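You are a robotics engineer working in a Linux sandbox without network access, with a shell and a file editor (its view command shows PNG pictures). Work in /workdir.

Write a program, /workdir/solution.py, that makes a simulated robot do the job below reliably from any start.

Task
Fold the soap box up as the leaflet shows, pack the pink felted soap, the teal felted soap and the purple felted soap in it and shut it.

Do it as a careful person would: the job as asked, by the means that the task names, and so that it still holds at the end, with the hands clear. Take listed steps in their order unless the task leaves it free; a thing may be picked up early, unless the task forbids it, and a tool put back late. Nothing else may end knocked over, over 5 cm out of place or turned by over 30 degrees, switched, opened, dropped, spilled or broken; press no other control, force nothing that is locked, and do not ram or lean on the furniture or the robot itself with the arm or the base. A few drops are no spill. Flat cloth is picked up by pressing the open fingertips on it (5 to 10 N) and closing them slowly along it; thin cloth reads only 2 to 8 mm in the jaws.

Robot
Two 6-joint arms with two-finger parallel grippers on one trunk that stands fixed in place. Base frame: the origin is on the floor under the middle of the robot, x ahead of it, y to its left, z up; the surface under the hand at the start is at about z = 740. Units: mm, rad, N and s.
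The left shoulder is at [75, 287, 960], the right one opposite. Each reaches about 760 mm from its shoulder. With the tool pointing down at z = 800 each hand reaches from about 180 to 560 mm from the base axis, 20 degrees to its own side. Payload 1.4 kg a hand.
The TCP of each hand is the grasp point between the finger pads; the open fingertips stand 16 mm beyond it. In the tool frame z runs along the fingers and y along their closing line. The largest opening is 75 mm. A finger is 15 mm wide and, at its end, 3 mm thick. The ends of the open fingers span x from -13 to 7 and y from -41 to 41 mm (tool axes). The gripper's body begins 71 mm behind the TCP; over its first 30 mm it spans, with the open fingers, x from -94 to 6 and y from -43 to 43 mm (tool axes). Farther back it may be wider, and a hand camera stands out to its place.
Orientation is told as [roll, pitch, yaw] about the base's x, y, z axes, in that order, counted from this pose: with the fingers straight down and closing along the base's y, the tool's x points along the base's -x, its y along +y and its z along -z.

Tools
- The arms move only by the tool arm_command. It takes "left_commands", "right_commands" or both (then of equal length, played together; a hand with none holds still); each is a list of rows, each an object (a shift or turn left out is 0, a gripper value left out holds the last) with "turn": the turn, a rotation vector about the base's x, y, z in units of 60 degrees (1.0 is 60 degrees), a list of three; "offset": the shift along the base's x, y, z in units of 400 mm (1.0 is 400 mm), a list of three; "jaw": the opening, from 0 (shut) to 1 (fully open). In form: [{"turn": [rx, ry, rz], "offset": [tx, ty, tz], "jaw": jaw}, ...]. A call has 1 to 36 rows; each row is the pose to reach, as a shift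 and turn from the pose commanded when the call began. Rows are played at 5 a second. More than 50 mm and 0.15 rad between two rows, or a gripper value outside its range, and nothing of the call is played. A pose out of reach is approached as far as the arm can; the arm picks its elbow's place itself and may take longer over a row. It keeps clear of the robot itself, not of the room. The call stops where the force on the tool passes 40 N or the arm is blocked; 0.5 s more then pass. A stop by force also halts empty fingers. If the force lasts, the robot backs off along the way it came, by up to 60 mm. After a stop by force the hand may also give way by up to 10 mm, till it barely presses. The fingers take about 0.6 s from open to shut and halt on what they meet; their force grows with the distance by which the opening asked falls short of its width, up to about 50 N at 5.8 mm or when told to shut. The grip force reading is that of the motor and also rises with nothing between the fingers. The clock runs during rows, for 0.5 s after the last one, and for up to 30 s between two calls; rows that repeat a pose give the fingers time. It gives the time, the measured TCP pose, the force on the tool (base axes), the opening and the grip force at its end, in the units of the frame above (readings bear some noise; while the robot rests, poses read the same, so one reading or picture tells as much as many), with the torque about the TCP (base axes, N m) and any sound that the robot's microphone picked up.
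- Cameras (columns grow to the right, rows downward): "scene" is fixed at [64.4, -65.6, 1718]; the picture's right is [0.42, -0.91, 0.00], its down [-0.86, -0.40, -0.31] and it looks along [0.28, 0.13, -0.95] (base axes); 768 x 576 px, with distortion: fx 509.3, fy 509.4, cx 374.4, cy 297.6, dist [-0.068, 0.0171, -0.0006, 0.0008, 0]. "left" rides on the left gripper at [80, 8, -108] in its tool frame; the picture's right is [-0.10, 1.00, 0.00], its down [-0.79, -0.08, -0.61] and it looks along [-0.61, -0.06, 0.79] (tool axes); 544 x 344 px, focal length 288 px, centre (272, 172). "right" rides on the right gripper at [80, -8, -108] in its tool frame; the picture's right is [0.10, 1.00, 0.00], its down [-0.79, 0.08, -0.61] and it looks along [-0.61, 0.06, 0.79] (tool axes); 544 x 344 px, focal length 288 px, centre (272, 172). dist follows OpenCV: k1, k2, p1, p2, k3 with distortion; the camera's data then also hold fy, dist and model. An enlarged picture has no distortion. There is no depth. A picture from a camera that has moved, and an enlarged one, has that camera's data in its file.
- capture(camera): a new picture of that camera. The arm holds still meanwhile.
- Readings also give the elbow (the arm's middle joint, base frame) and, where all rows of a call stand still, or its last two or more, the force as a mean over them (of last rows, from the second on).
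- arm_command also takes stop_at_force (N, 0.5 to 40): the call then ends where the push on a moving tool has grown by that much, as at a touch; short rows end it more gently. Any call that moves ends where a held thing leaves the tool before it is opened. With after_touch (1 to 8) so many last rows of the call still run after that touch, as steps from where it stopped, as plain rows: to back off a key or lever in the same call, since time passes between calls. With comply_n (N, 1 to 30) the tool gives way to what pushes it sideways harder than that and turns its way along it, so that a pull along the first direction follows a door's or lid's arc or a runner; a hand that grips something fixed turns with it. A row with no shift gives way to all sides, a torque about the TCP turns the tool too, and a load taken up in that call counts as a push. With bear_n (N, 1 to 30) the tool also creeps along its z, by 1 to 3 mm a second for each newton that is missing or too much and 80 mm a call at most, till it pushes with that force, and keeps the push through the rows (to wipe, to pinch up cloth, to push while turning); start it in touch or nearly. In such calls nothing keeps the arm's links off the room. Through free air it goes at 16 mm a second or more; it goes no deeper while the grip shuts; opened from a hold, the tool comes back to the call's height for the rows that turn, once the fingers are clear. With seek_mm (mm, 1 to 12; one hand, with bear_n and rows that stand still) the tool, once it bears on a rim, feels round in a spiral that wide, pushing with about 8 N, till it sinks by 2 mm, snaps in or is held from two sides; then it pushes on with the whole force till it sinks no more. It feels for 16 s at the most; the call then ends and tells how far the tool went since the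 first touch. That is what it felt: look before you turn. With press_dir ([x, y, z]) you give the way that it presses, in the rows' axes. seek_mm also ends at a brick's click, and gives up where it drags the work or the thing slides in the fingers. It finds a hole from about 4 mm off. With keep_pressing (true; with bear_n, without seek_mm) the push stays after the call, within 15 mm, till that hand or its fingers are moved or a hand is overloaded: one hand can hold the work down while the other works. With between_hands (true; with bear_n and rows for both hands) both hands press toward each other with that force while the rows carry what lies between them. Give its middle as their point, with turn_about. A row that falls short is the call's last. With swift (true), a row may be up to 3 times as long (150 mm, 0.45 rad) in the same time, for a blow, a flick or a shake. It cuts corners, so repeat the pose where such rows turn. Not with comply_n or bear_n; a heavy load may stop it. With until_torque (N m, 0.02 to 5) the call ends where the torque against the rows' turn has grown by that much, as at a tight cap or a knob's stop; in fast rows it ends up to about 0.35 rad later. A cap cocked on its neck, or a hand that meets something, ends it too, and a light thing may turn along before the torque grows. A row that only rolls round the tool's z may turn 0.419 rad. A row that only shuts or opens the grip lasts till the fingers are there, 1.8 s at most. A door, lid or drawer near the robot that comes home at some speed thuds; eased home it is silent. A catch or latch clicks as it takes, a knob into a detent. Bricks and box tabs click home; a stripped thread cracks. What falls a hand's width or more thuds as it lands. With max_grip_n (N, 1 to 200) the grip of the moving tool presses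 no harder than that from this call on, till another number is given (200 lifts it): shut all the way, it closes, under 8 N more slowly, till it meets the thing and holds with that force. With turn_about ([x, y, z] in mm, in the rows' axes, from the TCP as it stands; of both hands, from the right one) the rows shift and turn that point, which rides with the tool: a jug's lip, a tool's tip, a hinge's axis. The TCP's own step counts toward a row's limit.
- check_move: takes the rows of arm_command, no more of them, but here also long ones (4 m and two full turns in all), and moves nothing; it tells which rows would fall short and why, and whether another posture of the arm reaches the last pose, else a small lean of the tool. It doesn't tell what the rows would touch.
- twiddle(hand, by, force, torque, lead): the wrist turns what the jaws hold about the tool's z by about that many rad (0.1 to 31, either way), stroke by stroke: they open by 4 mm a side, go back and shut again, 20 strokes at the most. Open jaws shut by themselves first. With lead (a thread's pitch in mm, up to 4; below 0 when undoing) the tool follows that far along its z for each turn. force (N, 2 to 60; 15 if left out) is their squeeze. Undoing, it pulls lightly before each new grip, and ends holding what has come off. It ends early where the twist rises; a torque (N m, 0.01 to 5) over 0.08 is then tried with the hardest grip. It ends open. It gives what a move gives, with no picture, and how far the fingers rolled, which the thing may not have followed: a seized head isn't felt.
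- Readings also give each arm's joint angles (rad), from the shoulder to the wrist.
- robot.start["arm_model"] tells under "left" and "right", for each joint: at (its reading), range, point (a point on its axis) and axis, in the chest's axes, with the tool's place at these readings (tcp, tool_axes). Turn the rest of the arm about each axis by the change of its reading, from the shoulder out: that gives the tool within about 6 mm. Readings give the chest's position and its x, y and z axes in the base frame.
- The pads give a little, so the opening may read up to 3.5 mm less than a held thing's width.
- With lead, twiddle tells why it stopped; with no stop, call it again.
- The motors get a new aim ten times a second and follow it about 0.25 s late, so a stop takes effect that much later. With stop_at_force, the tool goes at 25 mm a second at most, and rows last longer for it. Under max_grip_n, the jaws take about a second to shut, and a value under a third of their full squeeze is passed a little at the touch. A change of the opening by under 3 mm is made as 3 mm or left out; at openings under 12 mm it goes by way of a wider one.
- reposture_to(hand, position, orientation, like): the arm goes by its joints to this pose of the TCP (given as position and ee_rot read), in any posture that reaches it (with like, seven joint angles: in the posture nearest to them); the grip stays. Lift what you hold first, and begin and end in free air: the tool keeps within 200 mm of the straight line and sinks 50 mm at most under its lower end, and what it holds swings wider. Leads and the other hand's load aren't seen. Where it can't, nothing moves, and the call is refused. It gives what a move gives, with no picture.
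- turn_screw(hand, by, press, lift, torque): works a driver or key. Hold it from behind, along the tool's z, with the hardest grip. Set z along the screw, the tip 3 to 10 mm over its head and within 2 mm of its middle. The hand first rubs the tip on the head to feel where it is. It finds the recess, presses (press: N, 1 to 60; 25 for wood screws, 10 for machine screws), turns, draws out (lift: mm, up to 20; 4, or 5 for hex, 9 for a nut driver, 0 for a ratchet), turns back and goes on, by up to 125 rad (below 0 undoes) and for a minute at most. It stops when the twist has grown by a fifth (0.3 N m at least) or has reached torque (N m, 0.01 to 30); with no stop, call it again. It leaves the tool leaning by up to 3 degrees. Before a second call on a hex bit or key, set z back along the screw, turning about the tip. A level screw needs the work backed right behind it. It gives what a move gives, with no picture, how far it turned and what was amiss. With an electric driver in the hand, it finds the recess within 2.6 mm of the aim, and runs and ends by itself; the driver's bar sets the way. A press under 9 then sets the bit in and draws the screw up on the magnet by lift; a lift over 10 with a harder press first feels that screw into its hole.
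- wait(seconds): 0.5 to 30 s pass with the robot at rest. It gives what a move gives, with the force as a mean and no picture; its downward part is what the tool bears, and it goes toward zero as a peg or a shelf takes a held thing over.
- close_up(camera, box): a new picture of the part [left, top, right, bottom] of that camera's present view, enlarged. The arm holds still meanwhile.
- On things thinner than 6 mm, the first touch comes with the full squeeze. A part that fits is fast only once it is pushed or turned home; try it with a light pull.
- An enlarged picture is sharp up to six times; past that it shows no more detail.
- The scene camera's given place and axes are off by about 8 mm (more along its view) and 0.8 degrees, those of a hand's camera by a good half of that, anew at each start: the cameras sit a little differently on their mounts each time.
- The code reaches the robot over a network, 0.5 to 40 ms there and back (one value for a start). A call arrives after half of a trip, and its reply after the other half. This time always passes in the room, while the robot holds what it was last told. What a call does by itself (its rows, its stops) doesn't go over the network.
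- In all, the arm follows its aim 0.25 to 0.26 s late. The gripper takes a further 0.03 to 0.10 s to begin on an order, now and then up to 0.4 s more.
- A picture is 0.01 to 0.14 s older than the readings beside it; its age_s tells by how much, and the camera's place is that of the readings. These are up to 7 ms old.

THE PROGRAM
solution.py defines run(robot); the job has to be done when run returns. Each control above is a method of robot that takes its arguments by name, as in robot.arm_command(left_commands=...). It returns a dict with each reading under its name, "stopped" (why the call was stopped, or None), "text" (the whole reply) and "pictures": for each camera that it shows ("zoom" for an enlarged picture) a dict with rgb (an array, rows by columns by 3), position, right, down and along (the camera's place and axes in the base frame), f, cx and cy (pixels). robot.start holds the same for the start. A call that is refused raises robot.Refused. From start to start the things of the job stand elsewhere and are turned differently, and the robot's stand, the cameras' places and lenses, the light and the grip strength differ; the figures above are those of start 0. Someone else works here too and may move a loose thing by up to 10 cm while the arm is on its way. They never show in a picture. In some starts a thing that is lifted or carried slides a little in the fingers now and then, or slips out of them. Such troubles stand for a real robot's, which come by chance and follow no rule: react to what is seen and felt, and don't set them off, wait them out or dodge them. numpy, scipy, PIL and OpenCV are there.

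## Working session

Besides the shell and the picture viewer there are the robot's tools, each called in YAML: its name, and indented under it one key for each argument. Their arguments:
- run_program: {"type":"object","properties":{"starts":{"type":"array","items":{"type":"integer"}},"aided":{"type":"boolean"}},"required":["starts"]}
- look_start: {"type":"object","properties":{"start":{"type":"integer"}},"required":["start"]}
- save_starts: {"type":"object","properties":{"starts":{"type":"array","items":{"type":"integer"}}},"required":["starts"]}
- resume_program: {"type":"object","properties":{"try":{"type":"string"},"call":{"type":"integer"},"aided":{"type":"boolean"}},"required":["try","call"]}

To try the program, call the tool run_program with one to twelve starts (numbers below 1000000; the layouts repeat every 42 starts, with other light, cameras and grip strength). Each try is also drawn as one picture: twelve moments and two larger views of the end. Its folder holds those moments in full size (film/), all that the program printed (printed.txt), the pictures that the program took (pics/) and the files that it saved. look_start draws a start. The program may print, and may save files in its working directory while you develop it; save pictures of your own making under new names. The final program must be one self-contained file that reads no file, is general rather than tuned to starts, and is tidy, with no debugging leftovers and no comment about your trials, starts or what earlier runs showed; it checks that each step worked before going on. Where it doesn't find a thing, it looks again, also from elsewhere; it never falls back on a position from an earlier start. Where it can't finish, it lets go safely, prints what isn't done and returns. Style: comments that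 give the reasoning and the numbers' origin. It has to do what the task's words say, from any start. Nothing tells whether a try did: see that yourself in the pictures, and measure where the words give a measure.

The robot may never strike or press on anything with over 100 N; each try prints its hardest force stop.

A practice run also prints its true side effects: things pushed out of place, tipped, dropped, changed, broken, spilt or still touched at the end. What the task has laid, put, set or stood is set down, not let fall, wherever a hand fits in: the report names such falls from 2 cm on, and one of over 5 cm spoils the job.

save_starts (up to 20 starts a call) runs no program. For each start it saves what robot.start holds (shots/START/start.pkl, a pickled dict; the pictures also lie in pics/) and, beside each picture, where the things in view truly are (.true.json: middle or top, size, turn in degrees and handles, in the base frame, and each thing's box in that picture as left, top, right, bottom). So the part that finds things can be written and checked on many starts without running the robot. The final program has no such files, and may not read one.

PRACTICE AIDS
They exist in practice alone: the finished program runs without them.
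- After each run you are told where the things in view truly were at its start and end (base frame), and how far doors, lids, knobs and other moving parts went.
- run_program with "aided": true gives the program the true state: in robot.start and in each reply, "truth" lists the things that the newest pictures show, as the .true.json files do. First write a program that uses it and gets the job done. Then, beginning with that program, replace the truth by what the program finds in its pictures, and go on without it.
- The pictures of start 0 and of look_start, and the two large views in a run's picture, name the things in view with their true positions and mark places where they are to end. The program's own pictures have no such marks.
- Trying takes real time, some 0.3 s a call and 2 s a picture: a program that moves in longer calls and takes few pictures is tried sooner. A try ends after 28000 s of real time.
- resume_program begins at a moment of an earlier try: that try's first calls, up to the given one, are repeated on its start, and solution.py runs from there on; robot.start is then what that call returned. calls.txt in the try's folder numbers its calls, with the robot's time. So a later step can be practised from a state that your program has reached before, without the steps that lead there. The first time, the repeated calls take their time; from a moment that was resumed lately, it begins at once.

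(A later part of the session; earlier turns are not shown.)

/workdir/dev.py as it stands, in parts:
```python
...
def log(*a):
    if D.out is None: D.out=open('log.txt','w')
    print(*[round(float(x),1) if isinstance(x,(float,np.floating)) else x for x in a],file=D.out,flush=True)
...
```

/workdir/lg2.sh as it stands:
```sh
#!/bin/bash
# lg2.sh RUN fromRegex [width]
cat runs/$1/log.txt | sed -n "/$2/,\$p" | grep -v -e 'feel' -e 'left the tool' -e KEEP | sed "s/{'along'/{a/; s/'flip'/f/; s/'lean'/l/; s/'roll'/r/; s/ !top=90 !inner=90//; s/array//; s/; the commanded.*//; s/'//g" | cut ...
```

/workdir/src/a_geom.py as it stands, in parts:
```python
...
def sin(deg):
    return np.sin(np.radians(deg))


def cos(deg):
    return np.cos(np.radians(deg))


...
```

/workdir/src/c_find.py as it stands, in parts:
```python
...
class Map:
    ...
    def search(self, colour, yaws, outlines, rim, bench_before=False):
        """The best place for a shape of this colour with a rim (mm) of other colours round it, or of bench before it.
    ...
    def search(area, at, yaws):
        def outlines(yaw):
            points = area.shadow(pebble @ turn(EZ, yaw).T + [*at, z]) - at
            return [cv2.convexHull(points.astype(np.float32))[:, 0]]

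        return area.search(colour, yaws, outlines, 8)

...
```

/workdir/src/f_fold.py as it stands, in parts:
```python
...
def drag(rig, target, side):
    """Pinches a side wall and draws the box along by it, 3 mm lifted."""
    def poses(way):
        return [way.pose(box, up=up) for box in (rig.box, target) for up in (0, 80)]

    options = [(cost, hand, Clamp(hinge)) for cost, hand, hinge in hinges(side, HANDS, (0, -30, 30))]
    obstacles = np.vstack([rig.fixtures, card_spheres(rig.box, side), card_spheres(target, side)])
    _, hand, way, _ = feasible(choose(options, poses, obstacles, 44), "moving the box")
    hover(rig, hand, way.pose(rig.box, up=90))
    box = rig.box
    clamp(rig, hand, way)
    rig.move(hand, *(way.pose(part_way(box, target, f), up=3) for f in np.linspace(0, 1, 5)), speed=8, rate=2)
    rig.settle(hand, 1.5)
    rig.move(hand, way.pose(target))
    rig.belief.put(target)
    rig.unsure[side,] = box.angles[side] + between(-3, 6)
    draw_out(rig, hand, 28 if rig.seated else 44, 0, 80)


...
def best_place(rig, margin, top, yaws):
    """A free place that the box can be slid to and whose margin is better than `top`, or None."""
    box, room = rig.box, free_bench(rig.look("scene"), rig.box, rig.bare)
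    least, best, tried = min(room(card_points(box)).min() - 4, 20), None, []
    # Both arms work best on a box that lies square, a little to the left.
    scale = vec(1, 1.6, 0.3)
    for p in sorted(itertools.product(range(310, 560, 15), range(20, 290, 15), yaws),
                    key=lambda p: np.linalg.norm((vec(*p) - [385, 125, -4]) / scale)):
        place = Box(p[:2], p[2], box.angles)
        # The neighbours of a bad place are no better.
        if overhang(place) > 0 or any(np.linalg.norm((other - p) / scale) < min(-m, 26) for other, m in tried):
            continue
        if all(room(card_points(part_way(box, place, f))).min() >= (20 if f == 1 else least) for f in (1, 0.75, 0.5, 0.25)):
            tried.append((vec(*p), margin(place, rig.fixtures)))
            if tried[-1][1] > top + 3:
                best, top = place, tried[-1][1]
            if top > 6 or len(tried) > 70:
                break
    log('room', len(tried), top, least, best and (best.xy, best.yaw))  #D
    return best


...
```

```bash
cd /workdir && grep -c MISHAP runs/116_*/log.txt; tail -qn1 runs/116_*/log.txt | cut -c1-100; echo == 457; ./lg2.sh 116_start457 . 150 | grep -E "STEP|room|MISHAP|TEXT|spots|moving|edge|sliding" | head -70
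```

```text
runs/116_start433/log.txt:3
runs/116_start438/log.txt:0
runs/116_start451/log.txt:1
runs/116_start453/log.txt:8
runs/116_start454/log.txt:3
runs/116_start455/log.txt:0
runs/116_start456/log.txt:3
runs/116_start457/log.txt:4
runs/116_start458/log.txt:9
runs/116_start459/log.txt:1
runs/116_start460/log.txt:2
runs/116_start461/log.txt:0
DONE t 2024.1
DONE t 2282.3
DONE t 1820.7
GIVEUP the lid does not stay shut
DONE t 2256.2
DONE t 1898.9
DONE t 2320.5
DONE t 2553.1
GIVEUP the soaps will not go in
DONE t 1950.9
DONE t 2241.1
DONE t 2186.6
== 457
STEP 0 finding the blank
 edge 192.0 0.8 [604. 216.] -2 740.0
 edge 188.0 0.8 [596. 208.] 0 740.0
STEP 1 the side walls
room 2 13.8 11.8 (([385., 230.]), 0.0)
plan moving the box 28.6 left {a: 0, f: 1, l: 0, r: 35}
room 3 10.6 20 (([385., 230.]), -4.0)
plan moving the box 80.6 left {a: 0, f: 1, l: 0, r: 35}
  TEXT 232 [stopped in row 3 (left hand): the force on the tool passed its limit at 40 N (the readings are from after the stop)]
MISHAP 234 a move was cut short
STEP 2 the far front ear
STEP 3 the near front ear
STEP 4 the far back ear
STEP 5 the near back ear
STEP 6 the front wall
MISHAP 618 a pose is out of reach
room 58 11.0 20 (([430., 140.]), -4.0)
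plan moving the box 27.4 left {a: 0, f: 1, l: 0, r: 35}
  TEXT 730 ["right hand out of reach, approached as far as the arm can: row 1 (row 1: the arm cant take that pose from this posture; short by 0.0 mm a
  TEXT 826 ["right hand out of reach, approached as far as the arm can: row 1 (row 1: the arm cant take that pose from this posture; short by 0.0 mm a
  TEXT 887 ["right hand out of reach, approached as far as the arm can: row 1 (row 1: the arm cant take that pose from this posture; short by 0.0 mm a
  TEXT 917 [heard: click, click]
MISHAP 937 the tabs do not stay in their slots
STEP 7 the back wall
STEP 8 the near wing
room 1 7.6 8.5 (([385., 155.]), -4.0)
plan moving the box 43.2 left {a: 0, f: 1, l: 0, r: 35}
STEP 9 the far wing
room 3 8.3 14.2 (([385., 170.]), 0.0)
plan moving the box 40.9 left {a: 0, f: 1, l: 0, r: 35}
STEP 10 the flap
STEP 11 packing the soaps
  spots (82, ([530., -35.]), 755) (64, array([437.,  -7.]), 755) (72, array([361., -17.]), 755)
  spots (82, ([530., -35.]), 755) (64, array([437.,  -8.]), 755) (72, array([371., 220.]), 755)
  spots (82, ([530., -34.]), 755) (55, array([403., 137.]), 755) (73, array([370., 220.]), 755)
  spots (82, ([530., -34.]), 755) (54, array([406., 150.]), 755) (73, array([370., 220.]), 755)
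  spots (64, ([334., 145.]), 755) (54, array([406., 151.]), 755) (73, array([370., 220.]), 755)
STEP 12 shutting the lid
MISHAP 1418 a pose is out of reach
```

```bash
cd /workdir && sed -n '/STEP 11/,/STEP 12/p' runs/116_start453/log.txt | grep -E "soap|spots" | sed 's/array//g' | cut -c1-130 | tail -12; echo == 457; ./lg2.sh 116_start457 "STEP 6" 150 | sed '/STEP 7/,$d' | grep -v -E "^R top|plan the top" | cut -c1-135
```

```text
  soap teal 68.2 [ 601. -308.] 90.0 expected [ 598. -316.] 90.0 [([600.0, -316.0, 755.0], -89.0)]
  soap teal 63.1 [429.  101.7] 80.0 expected [430.  102.7] 80.5 [([429.0, 98.0, 834.0], -98.0)]
  soap teal 40.8 [432.7 105.7] 82.5 expected [436.7 104.7] 80.5 [([433.0, 99.0, 754.0], -98.0)]
  spots (79, ([418., 180.]), 755) (59, ([431., 101.]), 755) (69, ([ 685., -314.]), 755)
plan the purple soap 42.2 right [37, 1]
  soap purple 77.8 [ 690. -314.] 90.0 expected [ 685. -314.] 90.0 [([685.0, -314.0, 755.0], -89.0)]
  spots (79, ([418., 180.]), 755) (59, ([431., 101.]), 755) (71, ([ 598., -312.]), 755)
plan the purple soap 14.3 right {'flip': 1, 'lean': -10, 'rolls': (-8, 0), 'turned': 0}
  soap purple 77.9 [ 599. -305.] 87.5 expected [ 598. -312.] 90.0 [([598.0, -313.0, 755.0], -90.0)]
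  soap purple 72.4 [361.9 116.6] 82.5 expected [362.9 118.6] 80.6 [([362.0, 111.0, 836.0], -97.0)]
  soap purple 62.5 [363.  112.6] 82.5 expected [367.  116.6] 80.6 [([363.0, 108.0, 754.0], -97.0)]
  spots (79, ([418., 180.]), 755) (60, ([431., 101.]), 755) (64, ([362., 109.]), 755)
== 457
STEP 6 the front wall
463   seen 376 236 -5   0.96 | (378 233 -4) 
486   seen 383 240 -5 top=0  0.96 | (384 238 -4) 
515   seen 393 245 -8 top=10  0.97 | (394 243 -7) top=5 inner=5 FFE=75
541   seen 401 250 -9 top=22 !inner=0 0.97 | (403 248 -8) inner=17 FFE=78
568   seen 406 256 -8 top=32 !inner=0 0.96 | (408 253 -8) inner=29
plan the front wall 0.4 right {a: 0, f: 1, l: 24, r: 35} {tilt: 30, away: 90, spin: 30} {tilt: 35, away: 105, spin: 125, across: 1, slo
572   seen 406 255 -8  !top=32 !inner=0 0.91 | (408 253 -8) 
591 carried (408 253 -8) NFE=88 front=80 top=3 inner=8 FFE=87 far=79
598 touch [ 3.9 30.4] (408 253 -8) near=82 front=83 top=13 inner=43
600 touch [ 7.9 27.1] (408 253 -8) front=88 FFE=89
602 roll 45 51 [ 9. 25.] 3 0 (408 253 -8) NFE=100 front=92 top=18 inner=57 FFE=96
605 roll 30 44 [ 8. 32.] 7 0 (408 253 -8) NFE=104 inner=71 FFE=100
610 roll 15 38 [ 6.  38.6] 12 0 (408 253 -8) NFE=98 top=15 inner=90 FFE=97 far=82
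618 roll 5 33 [-0.  16.1] 6 3 (409 253 -7) NFE=90 near=85 front=90 top=22 inner=119 FFE=90 far=85
MISHAP 618 a pose is out of reach
629   seen 410 250 -7 front=55 top=37 inner=77 !FFE=78 0.90 | (411 253 -7) NFE=85 near=83 inner=70
630   seen 410 250 -7  !front=55 !top=37 !inner=77 !FFE=78 0.89 | (411 253 -7) 
room 58 11.0 20 (([430., 140.]), -4.0)
plan moving the box 27.4 left {a: 0, f: 1, l: 0, r: 35}
634   seen 408 252 -7  !top=37 !inner=77 0.85 | (411 253 -7) front=52 top=10 FFE=82 far=83
647   seen 432 148 -4 near=81 !top=37 !inner=77 0.72 | (434 145 -4) 
plan the front wall 14.0 right {a: 0, f: -1, l: 15, r: 35} {tilt: 30, away: 90, spin: 60} {tilt: 43, away: 120, spin: 140, across: 1, s
650   seen 435 146 -4  !top=37 !inner=77 0.71 | (434 145 -4) 
653   seen 427 136 -4  !top=37 !inner=77 0.65 | (434 145 -4) 
661 stood [ 4.5 43. ] (434 145 -4) NFE=88 front=81 far=81
663 touch [-1.4 23.2] (434 145 -4) NFE=85 front=66 inner=72
665 roll 45 51 [-3.7 15.4] 3 0 (434 145 -4) front=51 inner=70
667 roll 30 44 [-5.3 18.3] 3 0 (434 145 -4) front=55 top=7 inner=79
671 roll 15 38 [-4.  22.2] 3 2 (434 145 -4) front=65 top=4 inner=86 far=79
673 roll 5 33 [ 0.5 25. ] 3 2 (434 145 -4) NFE=87 front=78 top=0
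675 roll 0 26 [ 5.2 25.7] 3 2 (434 145 -4) front=85 top=-4
677 roll 0 19 [ 6.1 27.2] 4 2 (434 145 -4) 
679 roll 0 13 [ 0.1 26.1] 5 2 (434 145 -4) front=80 top=-1
688   seen 434 145 -4 front=50 top=25 inner=55  0.74 | (434 145 -4) NFE=85 front=52 top=4 inner=70
plan the front wall 14.0 right {a: 0, f: -1, l: 15, r: 35} {tilt: 30, away: 90, spin: 60} {tilt: 43, away: 120, spin: 140, across: 1, s
691   seen 434 145 -4  !top=25 !inner=55 0.72 | (434 145 -4) 
694   seen 432 147 -4  !top=25 !inner=55 0.75 | (434 145 -4) 
705 stood [ 0.7 40.9] (434 145 -4) NFE=89 front=85
707 touch [-8.1 18.4] (434 145 -4) NFE=85 front=64 inner=86
709 roll 45 51 [-4.7 18.9] 3 0 (434 145 -4) front=66 top=7 inner=95
711 roll 30 44 [-4.8 23.5] 3 0 (434 145 -4) front=69 top=4 inner=107 far=84
713 roll 15 38 [-5.2 24.1] 3 0 (434 145 -4) NFE=90 near=90 front=74 top=-0 inner=121 far=90
718 roll 5 33 [ 0.7 26.4] 3 0 (433 144 -4) near=85 front=90 top=10 far=86
723 roll 0 26 [-1.6 27.3] 4 0 (432 143 -3) top=14 inner=127
725 roll 0 19 [-1.5 26.6] 6 0 (432 143 -3) top=22
727 roll 0 13 [-1.6 27. ] 8 0 (432 143 -3) near=87 top=36 inner=125
  TEXT 730 ["right hand out of reach, approached as far as the arm can: row 1 (row 1: the arm cant take that pose from this posture; sh
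738   seen 430 144 -4 front=49 top=32 inner=63  0.79 | (431 143 -3) NFE=85 near=84 front=52 top=18 inner=74 far=83
plan the front wall 14.0 right {a: 0, f: -1, l: 15, r: 35} {tilt: 30, away: 90, spin: 60} {tilt: 43, away: 120, spin: 140, across: 1, s
741   seen 432 144 -4  !top=32 !inner=63 0.76 | (431 143 -3) 
744   seen 428 145 -4  !top=32 !inner=63 0.82 | (431 143 -3) 
755 stood [ 2.9 41.4] (431 143 -3) NFE=89 front=89 far=82
757 touch [-7.1 14.1] (431 143 -3) NFE=85 front=59 inner=79
762 roll 45 51 [-6.8 12.4] 3 3 (431 143 -3) front=54 top=15 far=83
767 roll 30 44 [-6.7 14.1] 3 3 (431 143 -3) front=59 top=12 inner=90
770 roll 15 38 [-5.2 17. ] 3 3 (431 143 -3) front=72 top=0 inner=104 far=81
772 roll 5 33 [-3.8 18. ] 3 3 (431 143 -3) NFE=88 front=82 far=83
774 roll 0 26 [-3.2 18.2] 3 3 (431 143 -3) front=86 top=-2
776 roll 0 19 [-3.2 19.8] 3 3 (431 143 -3) 
778 roll 0 13 [-4.3 19.2] 3 3 (431 143 -3) front=84 inner=106
787   seen 430 144 -4 front=49 top=28 inner=58  0.75 | (431 143 -3) NFE=85 front=52 top=7 inner=74
plan the front wall 14.0 right {a: 0, f: -1, l: 15, r: 35} {tilt: 30, away: 90, spin: 60} {tilt: 43, away: 120, spin: 140, across: 1, s
790   seen 431 144 -4  !top=28 !inner=58 0.78 | (431 143 -3) 
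793   seen 429 145 -3  !top=28 !inner=58 0.80 | (431 143 -3) 
804 stood [-0.1 40.4] (431 143 -3) NFE=88 front=84 far=81
806 touch [-5.3 17.1] (431 143 -3) NFE=85 front=66 top=11 inner=83
808 roll 45 51 [-4.5 16.2] 3 0 (431 143 -3) front=62 top=13 inner=95
813 roll 30 44 [-4.2 19.5] 3 0 (431 143 -3) NFE=90 near=88 front=65 inner=105 far=88
815 roll 15 38 [-3.6 20.9] 3 0 (431 143 -3) NFE=96 near=91 front=73 top=0 inner=120 far=91
817 roll 5 33 [-2.7 22.2] 3 0 (431 143 -3) front=81 top=-3 inner=125 far=89
819 roll 0 26 [-1.9 22.8] 3 0 (431 143 -3) NFE=89 near=88 front=84
821 roll 0 19 [-0.2 20.4] 3 0 (432 143 -3) front=86 inner=130
823 roll 0 13 [-1.4 18.4] 3 0 (432 143 -3) inner=132
  TEXT 826 ["right hand out of reach, approached as far as the arm can: row 1 (row 1: the arm cant take that pose from this posture; sh
834   seen 430 144 -3 front=49 top=30 inner=61  0.69 | (432 143 -3) NFE=85 near=84 front=52 top=9 inner=76 far=83
plan the front wall 14.0 right {a: 0, f: -1, l: 15, r: 35} {tilt: 30, away: 90, spin: 60} {tilt: 43, away: 120, spin: 140, across: 1, s
837   seen 432 145 -3  !top=30 !inner=61 0.78 | (432 143 -3) 
840   seen 428 145 -3  !top=30 !inner=61 0.74 | (432 143 -3) 
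851 stood [ 2.2 41.3] (432 143 -3) NFE=89 front=87 far=81
853 touch [-3.9 18.5] (432 143 -3) NFE=86 front=72 inner=80
855 roll 45 51 [-1.1 18.3] 3 0 (432 143 -3) front=74 top=12 inner=93
857 roll 30 44 [-0.2 24.7] 3 0 (432 143 -3) NFE=90 front=81 inner=100 far=84
859 roll 15 38 [ 0.7 25.3] 3 0 (432 143 -3) front=86 top=14 inner=108
861 roll 5 33 [ 2.  26.1] 3 0 (432 143 -3) front=90 top=18 inner=114
863 roll 0 26 [ 1.3 26.1] 4 0 (432 143 -3) near=86 top=23 inner=120 far=86
868 roll 0 19 [ 1.4 25.7] 5 0 (430 143 -2) top=31 inner=125
870 roll 0 13 [ 0.7 25.6] 6 0 (430 143 -2) near=87 top=39 far=87
876   seen 428 143 -3  !near=81 0.75 | (430 143 -2) top=49 inner=122
884 ridge 22 [-73.6 -79.2  48.2] 8.8 (430 142 -2) top=63 inner=117
886 jaws 0 30 8.7 (430 142 -2) 
  TEXT 887 ["right hand out of reach, approached as far as the arm can: row 1 (row 1: the arm cant take that pose from this posture; sh
890 jaws 13 12 12.9 (430 142 -2) inner=108
892 jaws 0 10 8.8 (429 142 -2) inner=117
901 ridge 28 [-71.4 -62.4  24.5] 8.8 (429 141 -2) top=66 inner=114
906   seen 427 143 -3  !near=81 !top=52 0.76 | (429 141 -2) 
914 ridge 28 [-71.4 -83.   50.9] 9.2 (429 141 -2) top=71 inner=109
916 jaws 0 30 8.8 (429 141 -2) 
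  TEXT 917 [heard: click, click]
918 jaws 13 12 12.8 (429 141 -2) near=89 top=90 inner=90 far=89
920 free [-71.9 -82.2  48.5] (429 141 -2) 
927 ridge 28 [-73.7 -83.   48.1] 15.8 (429 140 -2) top=93 inner=88
929 free [-73.7 -83.   48.1] (429 140 -2) 
937   seen 426 142 -2 front=87 top=87 inner=90 !FFE=90 0.75 | (429 140 -2) 
MISHAP 937 the tabs do not stay in their slots
943   seen 427 143 -2  !FFE=90 0.79 | (429 140 -2) 
```

```bash
cd /workdir && sed -n 60,164p src/f_fold.py; python3 - <<'EOF'
import re
s=open('/workdir/src/e_plan.py').read()
for n in ('ease','choose','feasible'):
    m=re.search(r'^def '+n+r'\b.*?(?=^\S)',s[s.index('def '+n):].replace('def '+n,'def '+n,1)+'\nX',re.S|re.M)
    i=s.index('def '+n+'(');j=s.index('\n\n\n',i) if '\n\n\n' in s[i:] else len(s);print(s[i:j],'\n')
s=open('/workdir/src/c_find.py').read()
for n in ('free_bench',):
    i=s.index('def '+n+'(');j=s.index('\n\n\n',i) if '\n\n\n' in s[i:] else len(s);print(s[i:j],'\n')
EOF
grep -n "^ROLL" -A1 src/f_fold.py
```

```text
    return np.arange(low, high + 1, 3.0)


# ---------------------------------------------------------------- making room

def overhang(box):
    """By how much the box stands out too far over the bench's edge.

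    The base and the lid may by 22 mm. Of the flat blank the lid's middle has to lie on the bench, and so has
    the place 25 mm before the near wall, for the finger that prises it.
    """
    if max(box.angles["near"], box.angles["far"]) < 60:
        before = 25 + WALL * (box.angles["near"] < 25)
        return BENCH["edge"] - box.world([(-HALF - before, 0, 0), (-30, 215, 0)])[:, 0].min()
    return BENCH["edge"] - 22 - box.world([(-HALF, -HALF, 0), (-HALF, HALF, 0), (-82, 297, 0)])[:, 0].min()


def part_way(a, b, f):
    return Box(a.xy + (b.xy - a.xy) * f, a.yaw + (b.yaw - a.yaw) * f, a.angles)


def drag(rig, target, side):
    """Pinches a side wall and draws the box along by it, 3 mm lifted."""
    def poses(way):
        return [way.pose(box, up=up) for box in (rig.box, target) for up in (0, 80)]

    options = [(cost, hand, Clamp(hinge)) for cost, hand, hinge in hinges(side, HANDS, (0, -30, 30))]
    obstacles = np.vstack([rig.fixtures, card_spheres(rig.box, side), card_spheres(target, side)])
    _, hand, way, _ = feasible(choose(options, poses, obstacles, 44), "moving the box")
    hover(rig, hand, way.pose(rig.box, up=90))
    box = rig.box
    clamp(rig, hand, way)
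    rig.move(hand, *(way.pose(part_way(box, target, f), up=3) for f in np.linspace(0, 1, 5)), speed=8, rate=2)
    rig.settle(hand, 1.5)
    rig.move(hand, way.pose(target))
    rig.belief.put(target)
    rig.unsure[side,] = box.angles[side] + between(-3, 6)
    draw_out(rig, hand, 28 if rig.seated else 44, 0, 80)


def slide(rig, target):
    """Presses on the flat blank and slides it: the table holds it with 0.37 of the press, the fingers with 0.6."""
    def poses(way):
        pull = 3.7 * unit([*(target.xy - rig.box.xy), 0])
        return [way.pose(rig.box, up=110), way.pose(rig.box, 10, 0, pull), way.pose(target, 10, 0, pull)]

    options = [(way.tilt / 4, hand, way) for hand in HANDS
               for way in presses([(0, 0, CARD), (-45, 0, CARD), (0, 215, CARD)], (0, 14, 28), range(90, 271, 45))]
    obstacles = np.vstack([rig.fixtures, card_spheres(rig.box)])
    _, hand, way, _ = feasible(choose(options, poses, obstacles, 0), "moving the blank")
    hover(rig, hand, poses(way)[0])
    hold_down(rig, hand, way, 10)
    rig.move(hand, *poses(way)[1:], way.pose(target, 10), speed=6)
    moved = rig.pose(hand, rig.goal[hand].at).x - way.pose(rig.box).x
    rig.belief.put(Box(rig.box.xy + moved[:2], rig.box.yaw, rig.box.angles))
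    draw_out(rig, hand, back=40)


def best_place(rig, margin, top, yaws):
    """A free place that the box can be slid to and whose margin is better than `top`, or None."""
    box, room = rig.box, free_bench(rig.look("scene"), rig.box, rig.bare)
    least, best, tried = min(room(card_points(box)).min() - 4, 20), None, []
    # Both arms work best on a box that lies square, a little to the left.
    scale = vec(1, 1.6, 0.3)
    for p in sorted(itertools.product(range(310, 560, 15), range(20, 290, 15), yaws),
                    key=lambda p: np.linalg.norm((vec(*p) - [385, 125, -4]) / scale)):
        place = Box(p[:2], p[2], box.angles)
        # The neighbours of a bad place are no better.
        if overhang(place) > 0 or any(np.linalg.norm((other - p) / scale) < min(-m, 26) for other, m in tried):
            continue
        if all(room(card_points(part_way(box, place, f))).min() >= (20 if f == 1 else least) for f in (1, 0.75, 0.5, 0.25)):
            tried.append((vec(*p), margin(place, rig.fixtures)))
            if tried[-1][1] > top + 3:
                best, top = place, tried[-1][1]
            if top > 6 or len(tried) > 70:
                break
    log('room', len(tried), top, least, best and (best.xy, best.yaw))  #D
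    return best


def make_room(rig, margin):
    """Moves the box to a free place where the arms have room for a step, if it is not at such a place."""
    def spare(box, fixtures):
        """A step that has gone wrong gets more room."""
        return margin(box, fixtures) - min(3 * rig.attempt, 9)

    for _ in range(2):
        box, home = rig.box, rig.home
        sides = [side for side in ("near", "far") if box.angles[side] > 60]
        top = min(spare(box, rig.fixtures), 15 - overhang(box) if sides else 1)
        # Once there is a wall to take it by, the box is kept near the best place that has been found.
        strayed = sides and (home is None or np.linalg.norm(box.xy - home.xy) > 35 or abs(box.yaw - home.yaw) > 9)
        if top > 0 and not strayed:
            return
        rig.park()
        rig.observe()
        box, best = rig.box, best_place(rig, spare, min(top, 0), range(-24, 25, 4) if sides else [box.yaw])
        if sides:
            rig.home = best or box
        if best is None or (np.linalg.norm(best.xy - box.xy) < 8 and abs(best.yaw - box.yaw) < 2):
            return
        drag(rig, best, sides[0]) if sides else slide(rig, best)
        rig.park()
        rig.observe(mm=25)

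def ease(hand, poses, obstacles, opening=75, floor=0):
    """How well an arm can take these poses: the least of its margins, each scaled to millimetres."""
    joints = [pose.joints(hand) for pose in poses]
    if min(map(joint_room, joints)) < 0:
        return -1000, None
    margins, shapes = [], []
    for pose, q in zip(poses, joints):
        loaded, s = pose.command(hand), arm_spheres(hand, q, opening)
        # The arm is 516 mm long to the wrist when the elbow reads 0.24; it needs 2 mm of that to spare.
        spare = 516 * (1 - np.cos((min(q[2], loaded[2]) - 0.24) / 2)) - 2
        margins += [200 * (min(joint_room(loaded), joint_room(q)) - 0.03), 2 * spare, body_room(hand, loaded, opening),
                    (s[:-8, 2] - s[:-8, 3]).min() - TABLE - floor, gap(s[:-8], obstacles)]
        if pose.force[2] < -8:
            margins.append(pose.x[0] - BENCH["edge"] - 8)
        shapes.append(s)
    return min(margins), shapes 

def choose(options, poses, obstacles, opening=75, partners=(), floor=0):
    """The best of the options (cost, hand, site), judged by the `poses` that a site asks for.

    All of the hand but its fingers has to stay `floor` mm above the table.
    """
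    best, top = Plan(-1000, None, None, ()), -1000
    for cost, hand, site in sorted(options, key=lambda option: option[0]):
        if ENOUGH - cost <= top:
            break
        margin, shapes = ease(hand, poses(site), obstacles, opening, floor)
        helpers = []
        for partner in partners:
            if margin - cost > max(top, -30):
                room, press = partner.beside(shapes)
                margin = min(margin, room)
                helpers.append(press)
        if len(helpers) == len(partners) and min(margin, ENOUGH) - cost > top:
            best, top = Plan(margin, hand, site, helpers), min(margin, ENOUGH) - cost
    return best 

def feasible(plan, what):
    log('plan', what, plan.margin, plan.hand, *map(brief, (plan.site, *plan.partners)))  #D
    if plan.margin < -6:
        raise Mishap("the arms have no room for " + what)
    return plan 

def free_bench(view, box, bare):
    """A function that tells how far points are from other things on the bench, of which more is known to be `bare`."""
    bench = bench_map(view)
    # The tray has the card's colour, and may have been moved to where the bench was bare.
    own = cv2.dilate(bench.drawn(bench.outlines(box), bench.corner, bare.shape), np.ones((7, 7))) > 0
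    free = bare & (bench.likeness("card") < 0.5) | bare_bench(view) | own
    edge = int((view.edge - bench.corner[0]) / bench.step)
    free[:edge + 12] |= ~bench.seen[:edge + 12]
    free[:edge + 5] = True
    distance = cv2.distanceTransform(cv2.medianBlur(free.astype(np.uint8), 5), cv2.DIST_L2, 3) * bench.step
    return lambda x: map_coordinates(distance, ((x[:, :2] - bench.corner) / bench.step).T, order=1, mode="nearest") 

436:ROLL = [(25, 55, 56, 3.5), (25, 45, 51, 2.5), (26, 30, 44, 2), (27, 15, 38, 2), (27, 5, 33, 3), (24, 0, 26, 4.5),
437-        (21, 0, 19, 5), (20, 0, 13, 3)]
```

```bash
cd /workdir && grep -n "SOAP_SIZE =\|^HALF\|^WALL\|^CARD\|SOAP_Z =" src/*; sed -n '/^PANELS/,/^$/p' src/a_geom.py | head -24; cat > v21.py <<'EOF'
import glob,re,numpy as np
F=[];B=[];S=[]
for f in sorted(glob.glob('runs/1[01]*_*/log.txt')):
    box=None;est=None;last={};sp=None
    for l in open(f):
        m=re.search(r'seen (-?\d+) (-?\d+) (-?\d+).*\| \((-?\d+) (-?\d+) (-?\d+)',l)
        if m: v=list(map(float,m.groups()));est,box=v[:3],v[3:]
        m=re.search(r'soap (\w+) .*\[\(\[(-?[\d.]+), (-?[\d.]+), ([\d.]+)\], (-?[\d.]+)',l)
        loc=lambda p,b:np.array([[np.cos(np.radians(b[2])),np.sin(np.radians(b[2]))],[-np.sin(np.radians(b[2])),np.cos(np.radians(b[2]))]])@(np.array(p)-b[:2])
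        if m and box and float(m[4])<757: last[m[1]]=loc([float(m[2]),float(m[3])],box)
        if 'spots' in l and est: sp=[loc([float(a),float(b)],est) for a,b in re.findall(r'array\(\[ *(-?[\d.]+), +(-?[\d.]+)\]',l)]
        if l.startswith('STEP 12') and len(last)==3:
            for c,s in zip(('pink','teal','purple'),sp):
                p=last[c];(B if p[1]>10 else F).append(p);S.append(s-p)
            break
F=np.array(F);B=np.array(B);S=np.array(S)
print(len(F),np.sort(F[:,1]).round()[[0,1,2,3,4,5,len(F)//2,-4,-3,-2,-1]],np.sort(abs(F[:,0])).round()[[0,1,len(F)//2,-2,-1]])
print(len(B),np.sort(B[:,1]).round()[[0,1,2,len(B)//2,-3,-2,-1]]);print(np.median(S,0),S.std(0))
EOF
python3 v21.py; grep -n "KEEP" runs/116_start45[378]/log.txt | grep -E "s5|s10|raised" | cut -c1-80; cat build.py | head -30; sed -n '/^def dev_run/,$p' dev.py 2>/dev/null | head -50
```

```text
src/a_geom.py:157:CARD = 2.7
src/a_geom.py:158:HALF = 86.5
src/a_geom.py:159:WALL = 47.0
src/c_find.py:9:SOAP_SIZE = vec(74, 48, 23)
src/c_find.py:11:SOAP_Z = TABLE + 15
PANELS = {
    "base": (None, (0, HALF), (-1, 0), symmetric([(HALF, -HALF), (HALF, HALF)])),
    "front": ("base", (0, -HALF), (-1, 0), symmetric([(88, -133.5), (88, -HALF)])),
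    "top": ("front", (0, -133.5), (-1, 0), symmetric([(84, -140.5), (84, -133.5)])),
    "inner": ("top", (0, -140.5), (-1, 0),
              symmetric([(31, -185), (32, -188), (63, -188), (64, -185), (80.6, -185), (83.8, -140.5)])),
    "back": ("base", (0, HALF), (1, 0), symmetric([(86, HALF), (86, 133.5)])),
    "lid": ("back", (0, 133.5), (1, 0), symmetric([(82, 133.5), (82, 295.5), (76.5, 297)])),
    "flap": ("lid", (0, 297), (1, 0), symmetric([(76.5, 297), (65.5, 334)])),
}
for _name, _s in (("far", 1), ("near", -1)):
    _own = (lambda outline: outline) if _s > 0 else mirrored
    PANELS[_name] = ("base", (HALF * _s, 0), (0, -_s),
                     _own([(HALF, -83.2), (133.4, -83.2), (133.4, 83.2), (HALF, 83.2)]))
    PANELS[_name + " front ear"] = (_name, (0, -83.2), (-1, 0), _own(
        [(89.3, -83.2), (89.3, -142.9), (121.4, -142.9), (131.4, -122.5), (131.4, -83.2)]))
    PANELS[_name + " back ear"] = (_name, (0, 83.2), (1, 0), _own(
        [(89.3, 83.2), (131.4, 83.2), (131.4, 117.5), (121, 137.1), (89.3, 137.1)]))
    PANELS[_name + " wing"] = ("lid", (82 * _s, 0), (0, -_s), _own(
        [(82, 138.4), (90.5, 140.4), (99, 146.3), (106.2, 154.6), (112.9, 166), (120.7, 182),
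         (120.7, 273.3), (82, 288.5)]))
NAMES = list(PANELS)

102 [-38. -37. -36. -36. -35. -35. -30. -24. -23. -22. -17.] [31. 31. 35. 40. 41.]
51 [34. 35. 35. 40. 44. 44. 45.]
[0.94629358 0.        ] [1.90522586 1.75042831]
runs/116_start453/log.txt:121:KEEP s5 call 378 cpu 22
runs/116_start453/log.txt:169:KEEP raised512 call 512 cpu 27
runs/116_start453/log.txt:272:KEEP s10 call 821 cpu 45
runs/116_start457/log.txt:142:KEEP s5 call 460 cpu 28
runs/116_start457/log.txt:187:KEEP raised594 call 594 cpu 33
runs/116_start457/log.txt:206:KEEP raised657 call 657 cpu 60
runs/116_start457/log.txt:221:KEEP raised701 call 701 cpu 63
runs/116_start457/log.txt:239:KEEP raised751 call 751 cpu 66
runs/116_start457/log.txt:254:KEEP raised800 call 800 cpu 68
runs/116_start457/log.txt:271:KEEP raised847 call 847 cpu 71
runs/116_start457/log.txt:407:KEEP s10 call 1281 cpu 99
runs/116_start458/log.txt:120:KEEP s5 call 377 cpu 21
runs/116_start458/log.txt:166:KEEP raised510 call 510 cpu 25
runs/116_start458/log.txt:296:KEEP s10 call 916 cpu 52
import glob,sys,re
src=''.join(open(f).read() for f in sorted(glob.glob('/workdir/src/[a-z]_*.py')))
open('/workdir/core.py','w').write(src)
clean=''.join(l for l in src.splitlines(True) if not l.rstrip().endswith('#D'))
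open('/workdir/final.py','w').write(clean)
if 'dev' in sys.argv: open('/workdir/solution.py','w').write("import sys;sys.path.insert(0,'/workdir')\n"+src)
if 'final' in sys.argv: open('/workdir/solution.py','w').write(clean)
def dev_run(robot,G):
    import json,os
    cfg=json.load(open('/workdir/cfg.json'));cfg=cfg.get(os.getcwd().split('start')[-1],cfg);first=0;G['ATTEMPTS']=cfg.get('attempts',2)
    if 'resume' in cfg:
        a,b=cfg['resume'].split('/');rig=restore(robot,(a if '_' in a else a+'_'+os.getcwd().split('_')[-1])+'/'+b,G);first=cfg['step']
        if 'code' in cfg: exec(open('/workdir/'+cfg['code']).read(),G|{'rig':rig})
    else:
        rig=G['Rig'](Spy(robot))
        if 'code' in cfg: exec(open('/workdir/'+cfg['code']).read(),G|{'rig':rig})
    for k,(name,*step) in enumerate(G['STEPS']):
        if k<first or k>cfg.get('last',99): continue
        log('STEP',k,name)
        try: G['persist'](rig,*step)
        except G['GiveUp'] as e: log('GIVEUP',e);return
        except Exception: log('CRASH',traceback.format_exc()[-900:]);return
        keep(rig,'s%d'%k)
    if 'after' in cfg: exec(open('/workdir/'+cfg['after']).read(),G|{'rig':rig})
    if 'last' not in cfg: G['back_off'](rig);rig.wait(5);truth(rig,'END','scene');log('DONE t',rig.reading['t'])

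def trace(rig,hands):
    from scipy.spatial.transform import Rotation
    if not hasattr(D,'tr'): D.tr=open('trace.txt','w')
    who=[f.name for f in traceback.extract_stack() if f.name not in('trace','together','follow','move','grip')][-1]
    f=lambda x:' '.join('%5.1f'%k for k in x);b=rig.box
    for h in hands:
        g=rig.goal[h];p=rig.pose(h,g.at)
        print('%d %-10s %s goal %s off %s turn %s F %s push %s jaw %.0f/%.1f %.0fN |%.0f|'%(rig.robot.n,who[:10],h[0],f(b.local(g.x)),f((p.x-g.x)@b.R),f(np.degrees(Rotation.from_matrix(p.R@g.R.T).as_rotvec())@b.R),f(g.force@b.R),f(rig.push(h,g.at)@b.R),rig.jaw[h],rig.opening(h),rig.reading[h+'_gripper_force'],np.linalg.norm(rig.reading[h+'_contact_force'])),file=D.tr,flush=True)

def brief(s):
    if isinstance(s,tuple): return [brief(x) for x in s]
    if not hasattr(s,'__dict__'): return s
    s=getattr(s,'hinge',s)
    return {k: (round(float(v)) if np.isscalar(v) else v) for k, v in vars(s).items() if (np.isscalar(v) and not isinstance(v, str)) or k=='rolls'}
```

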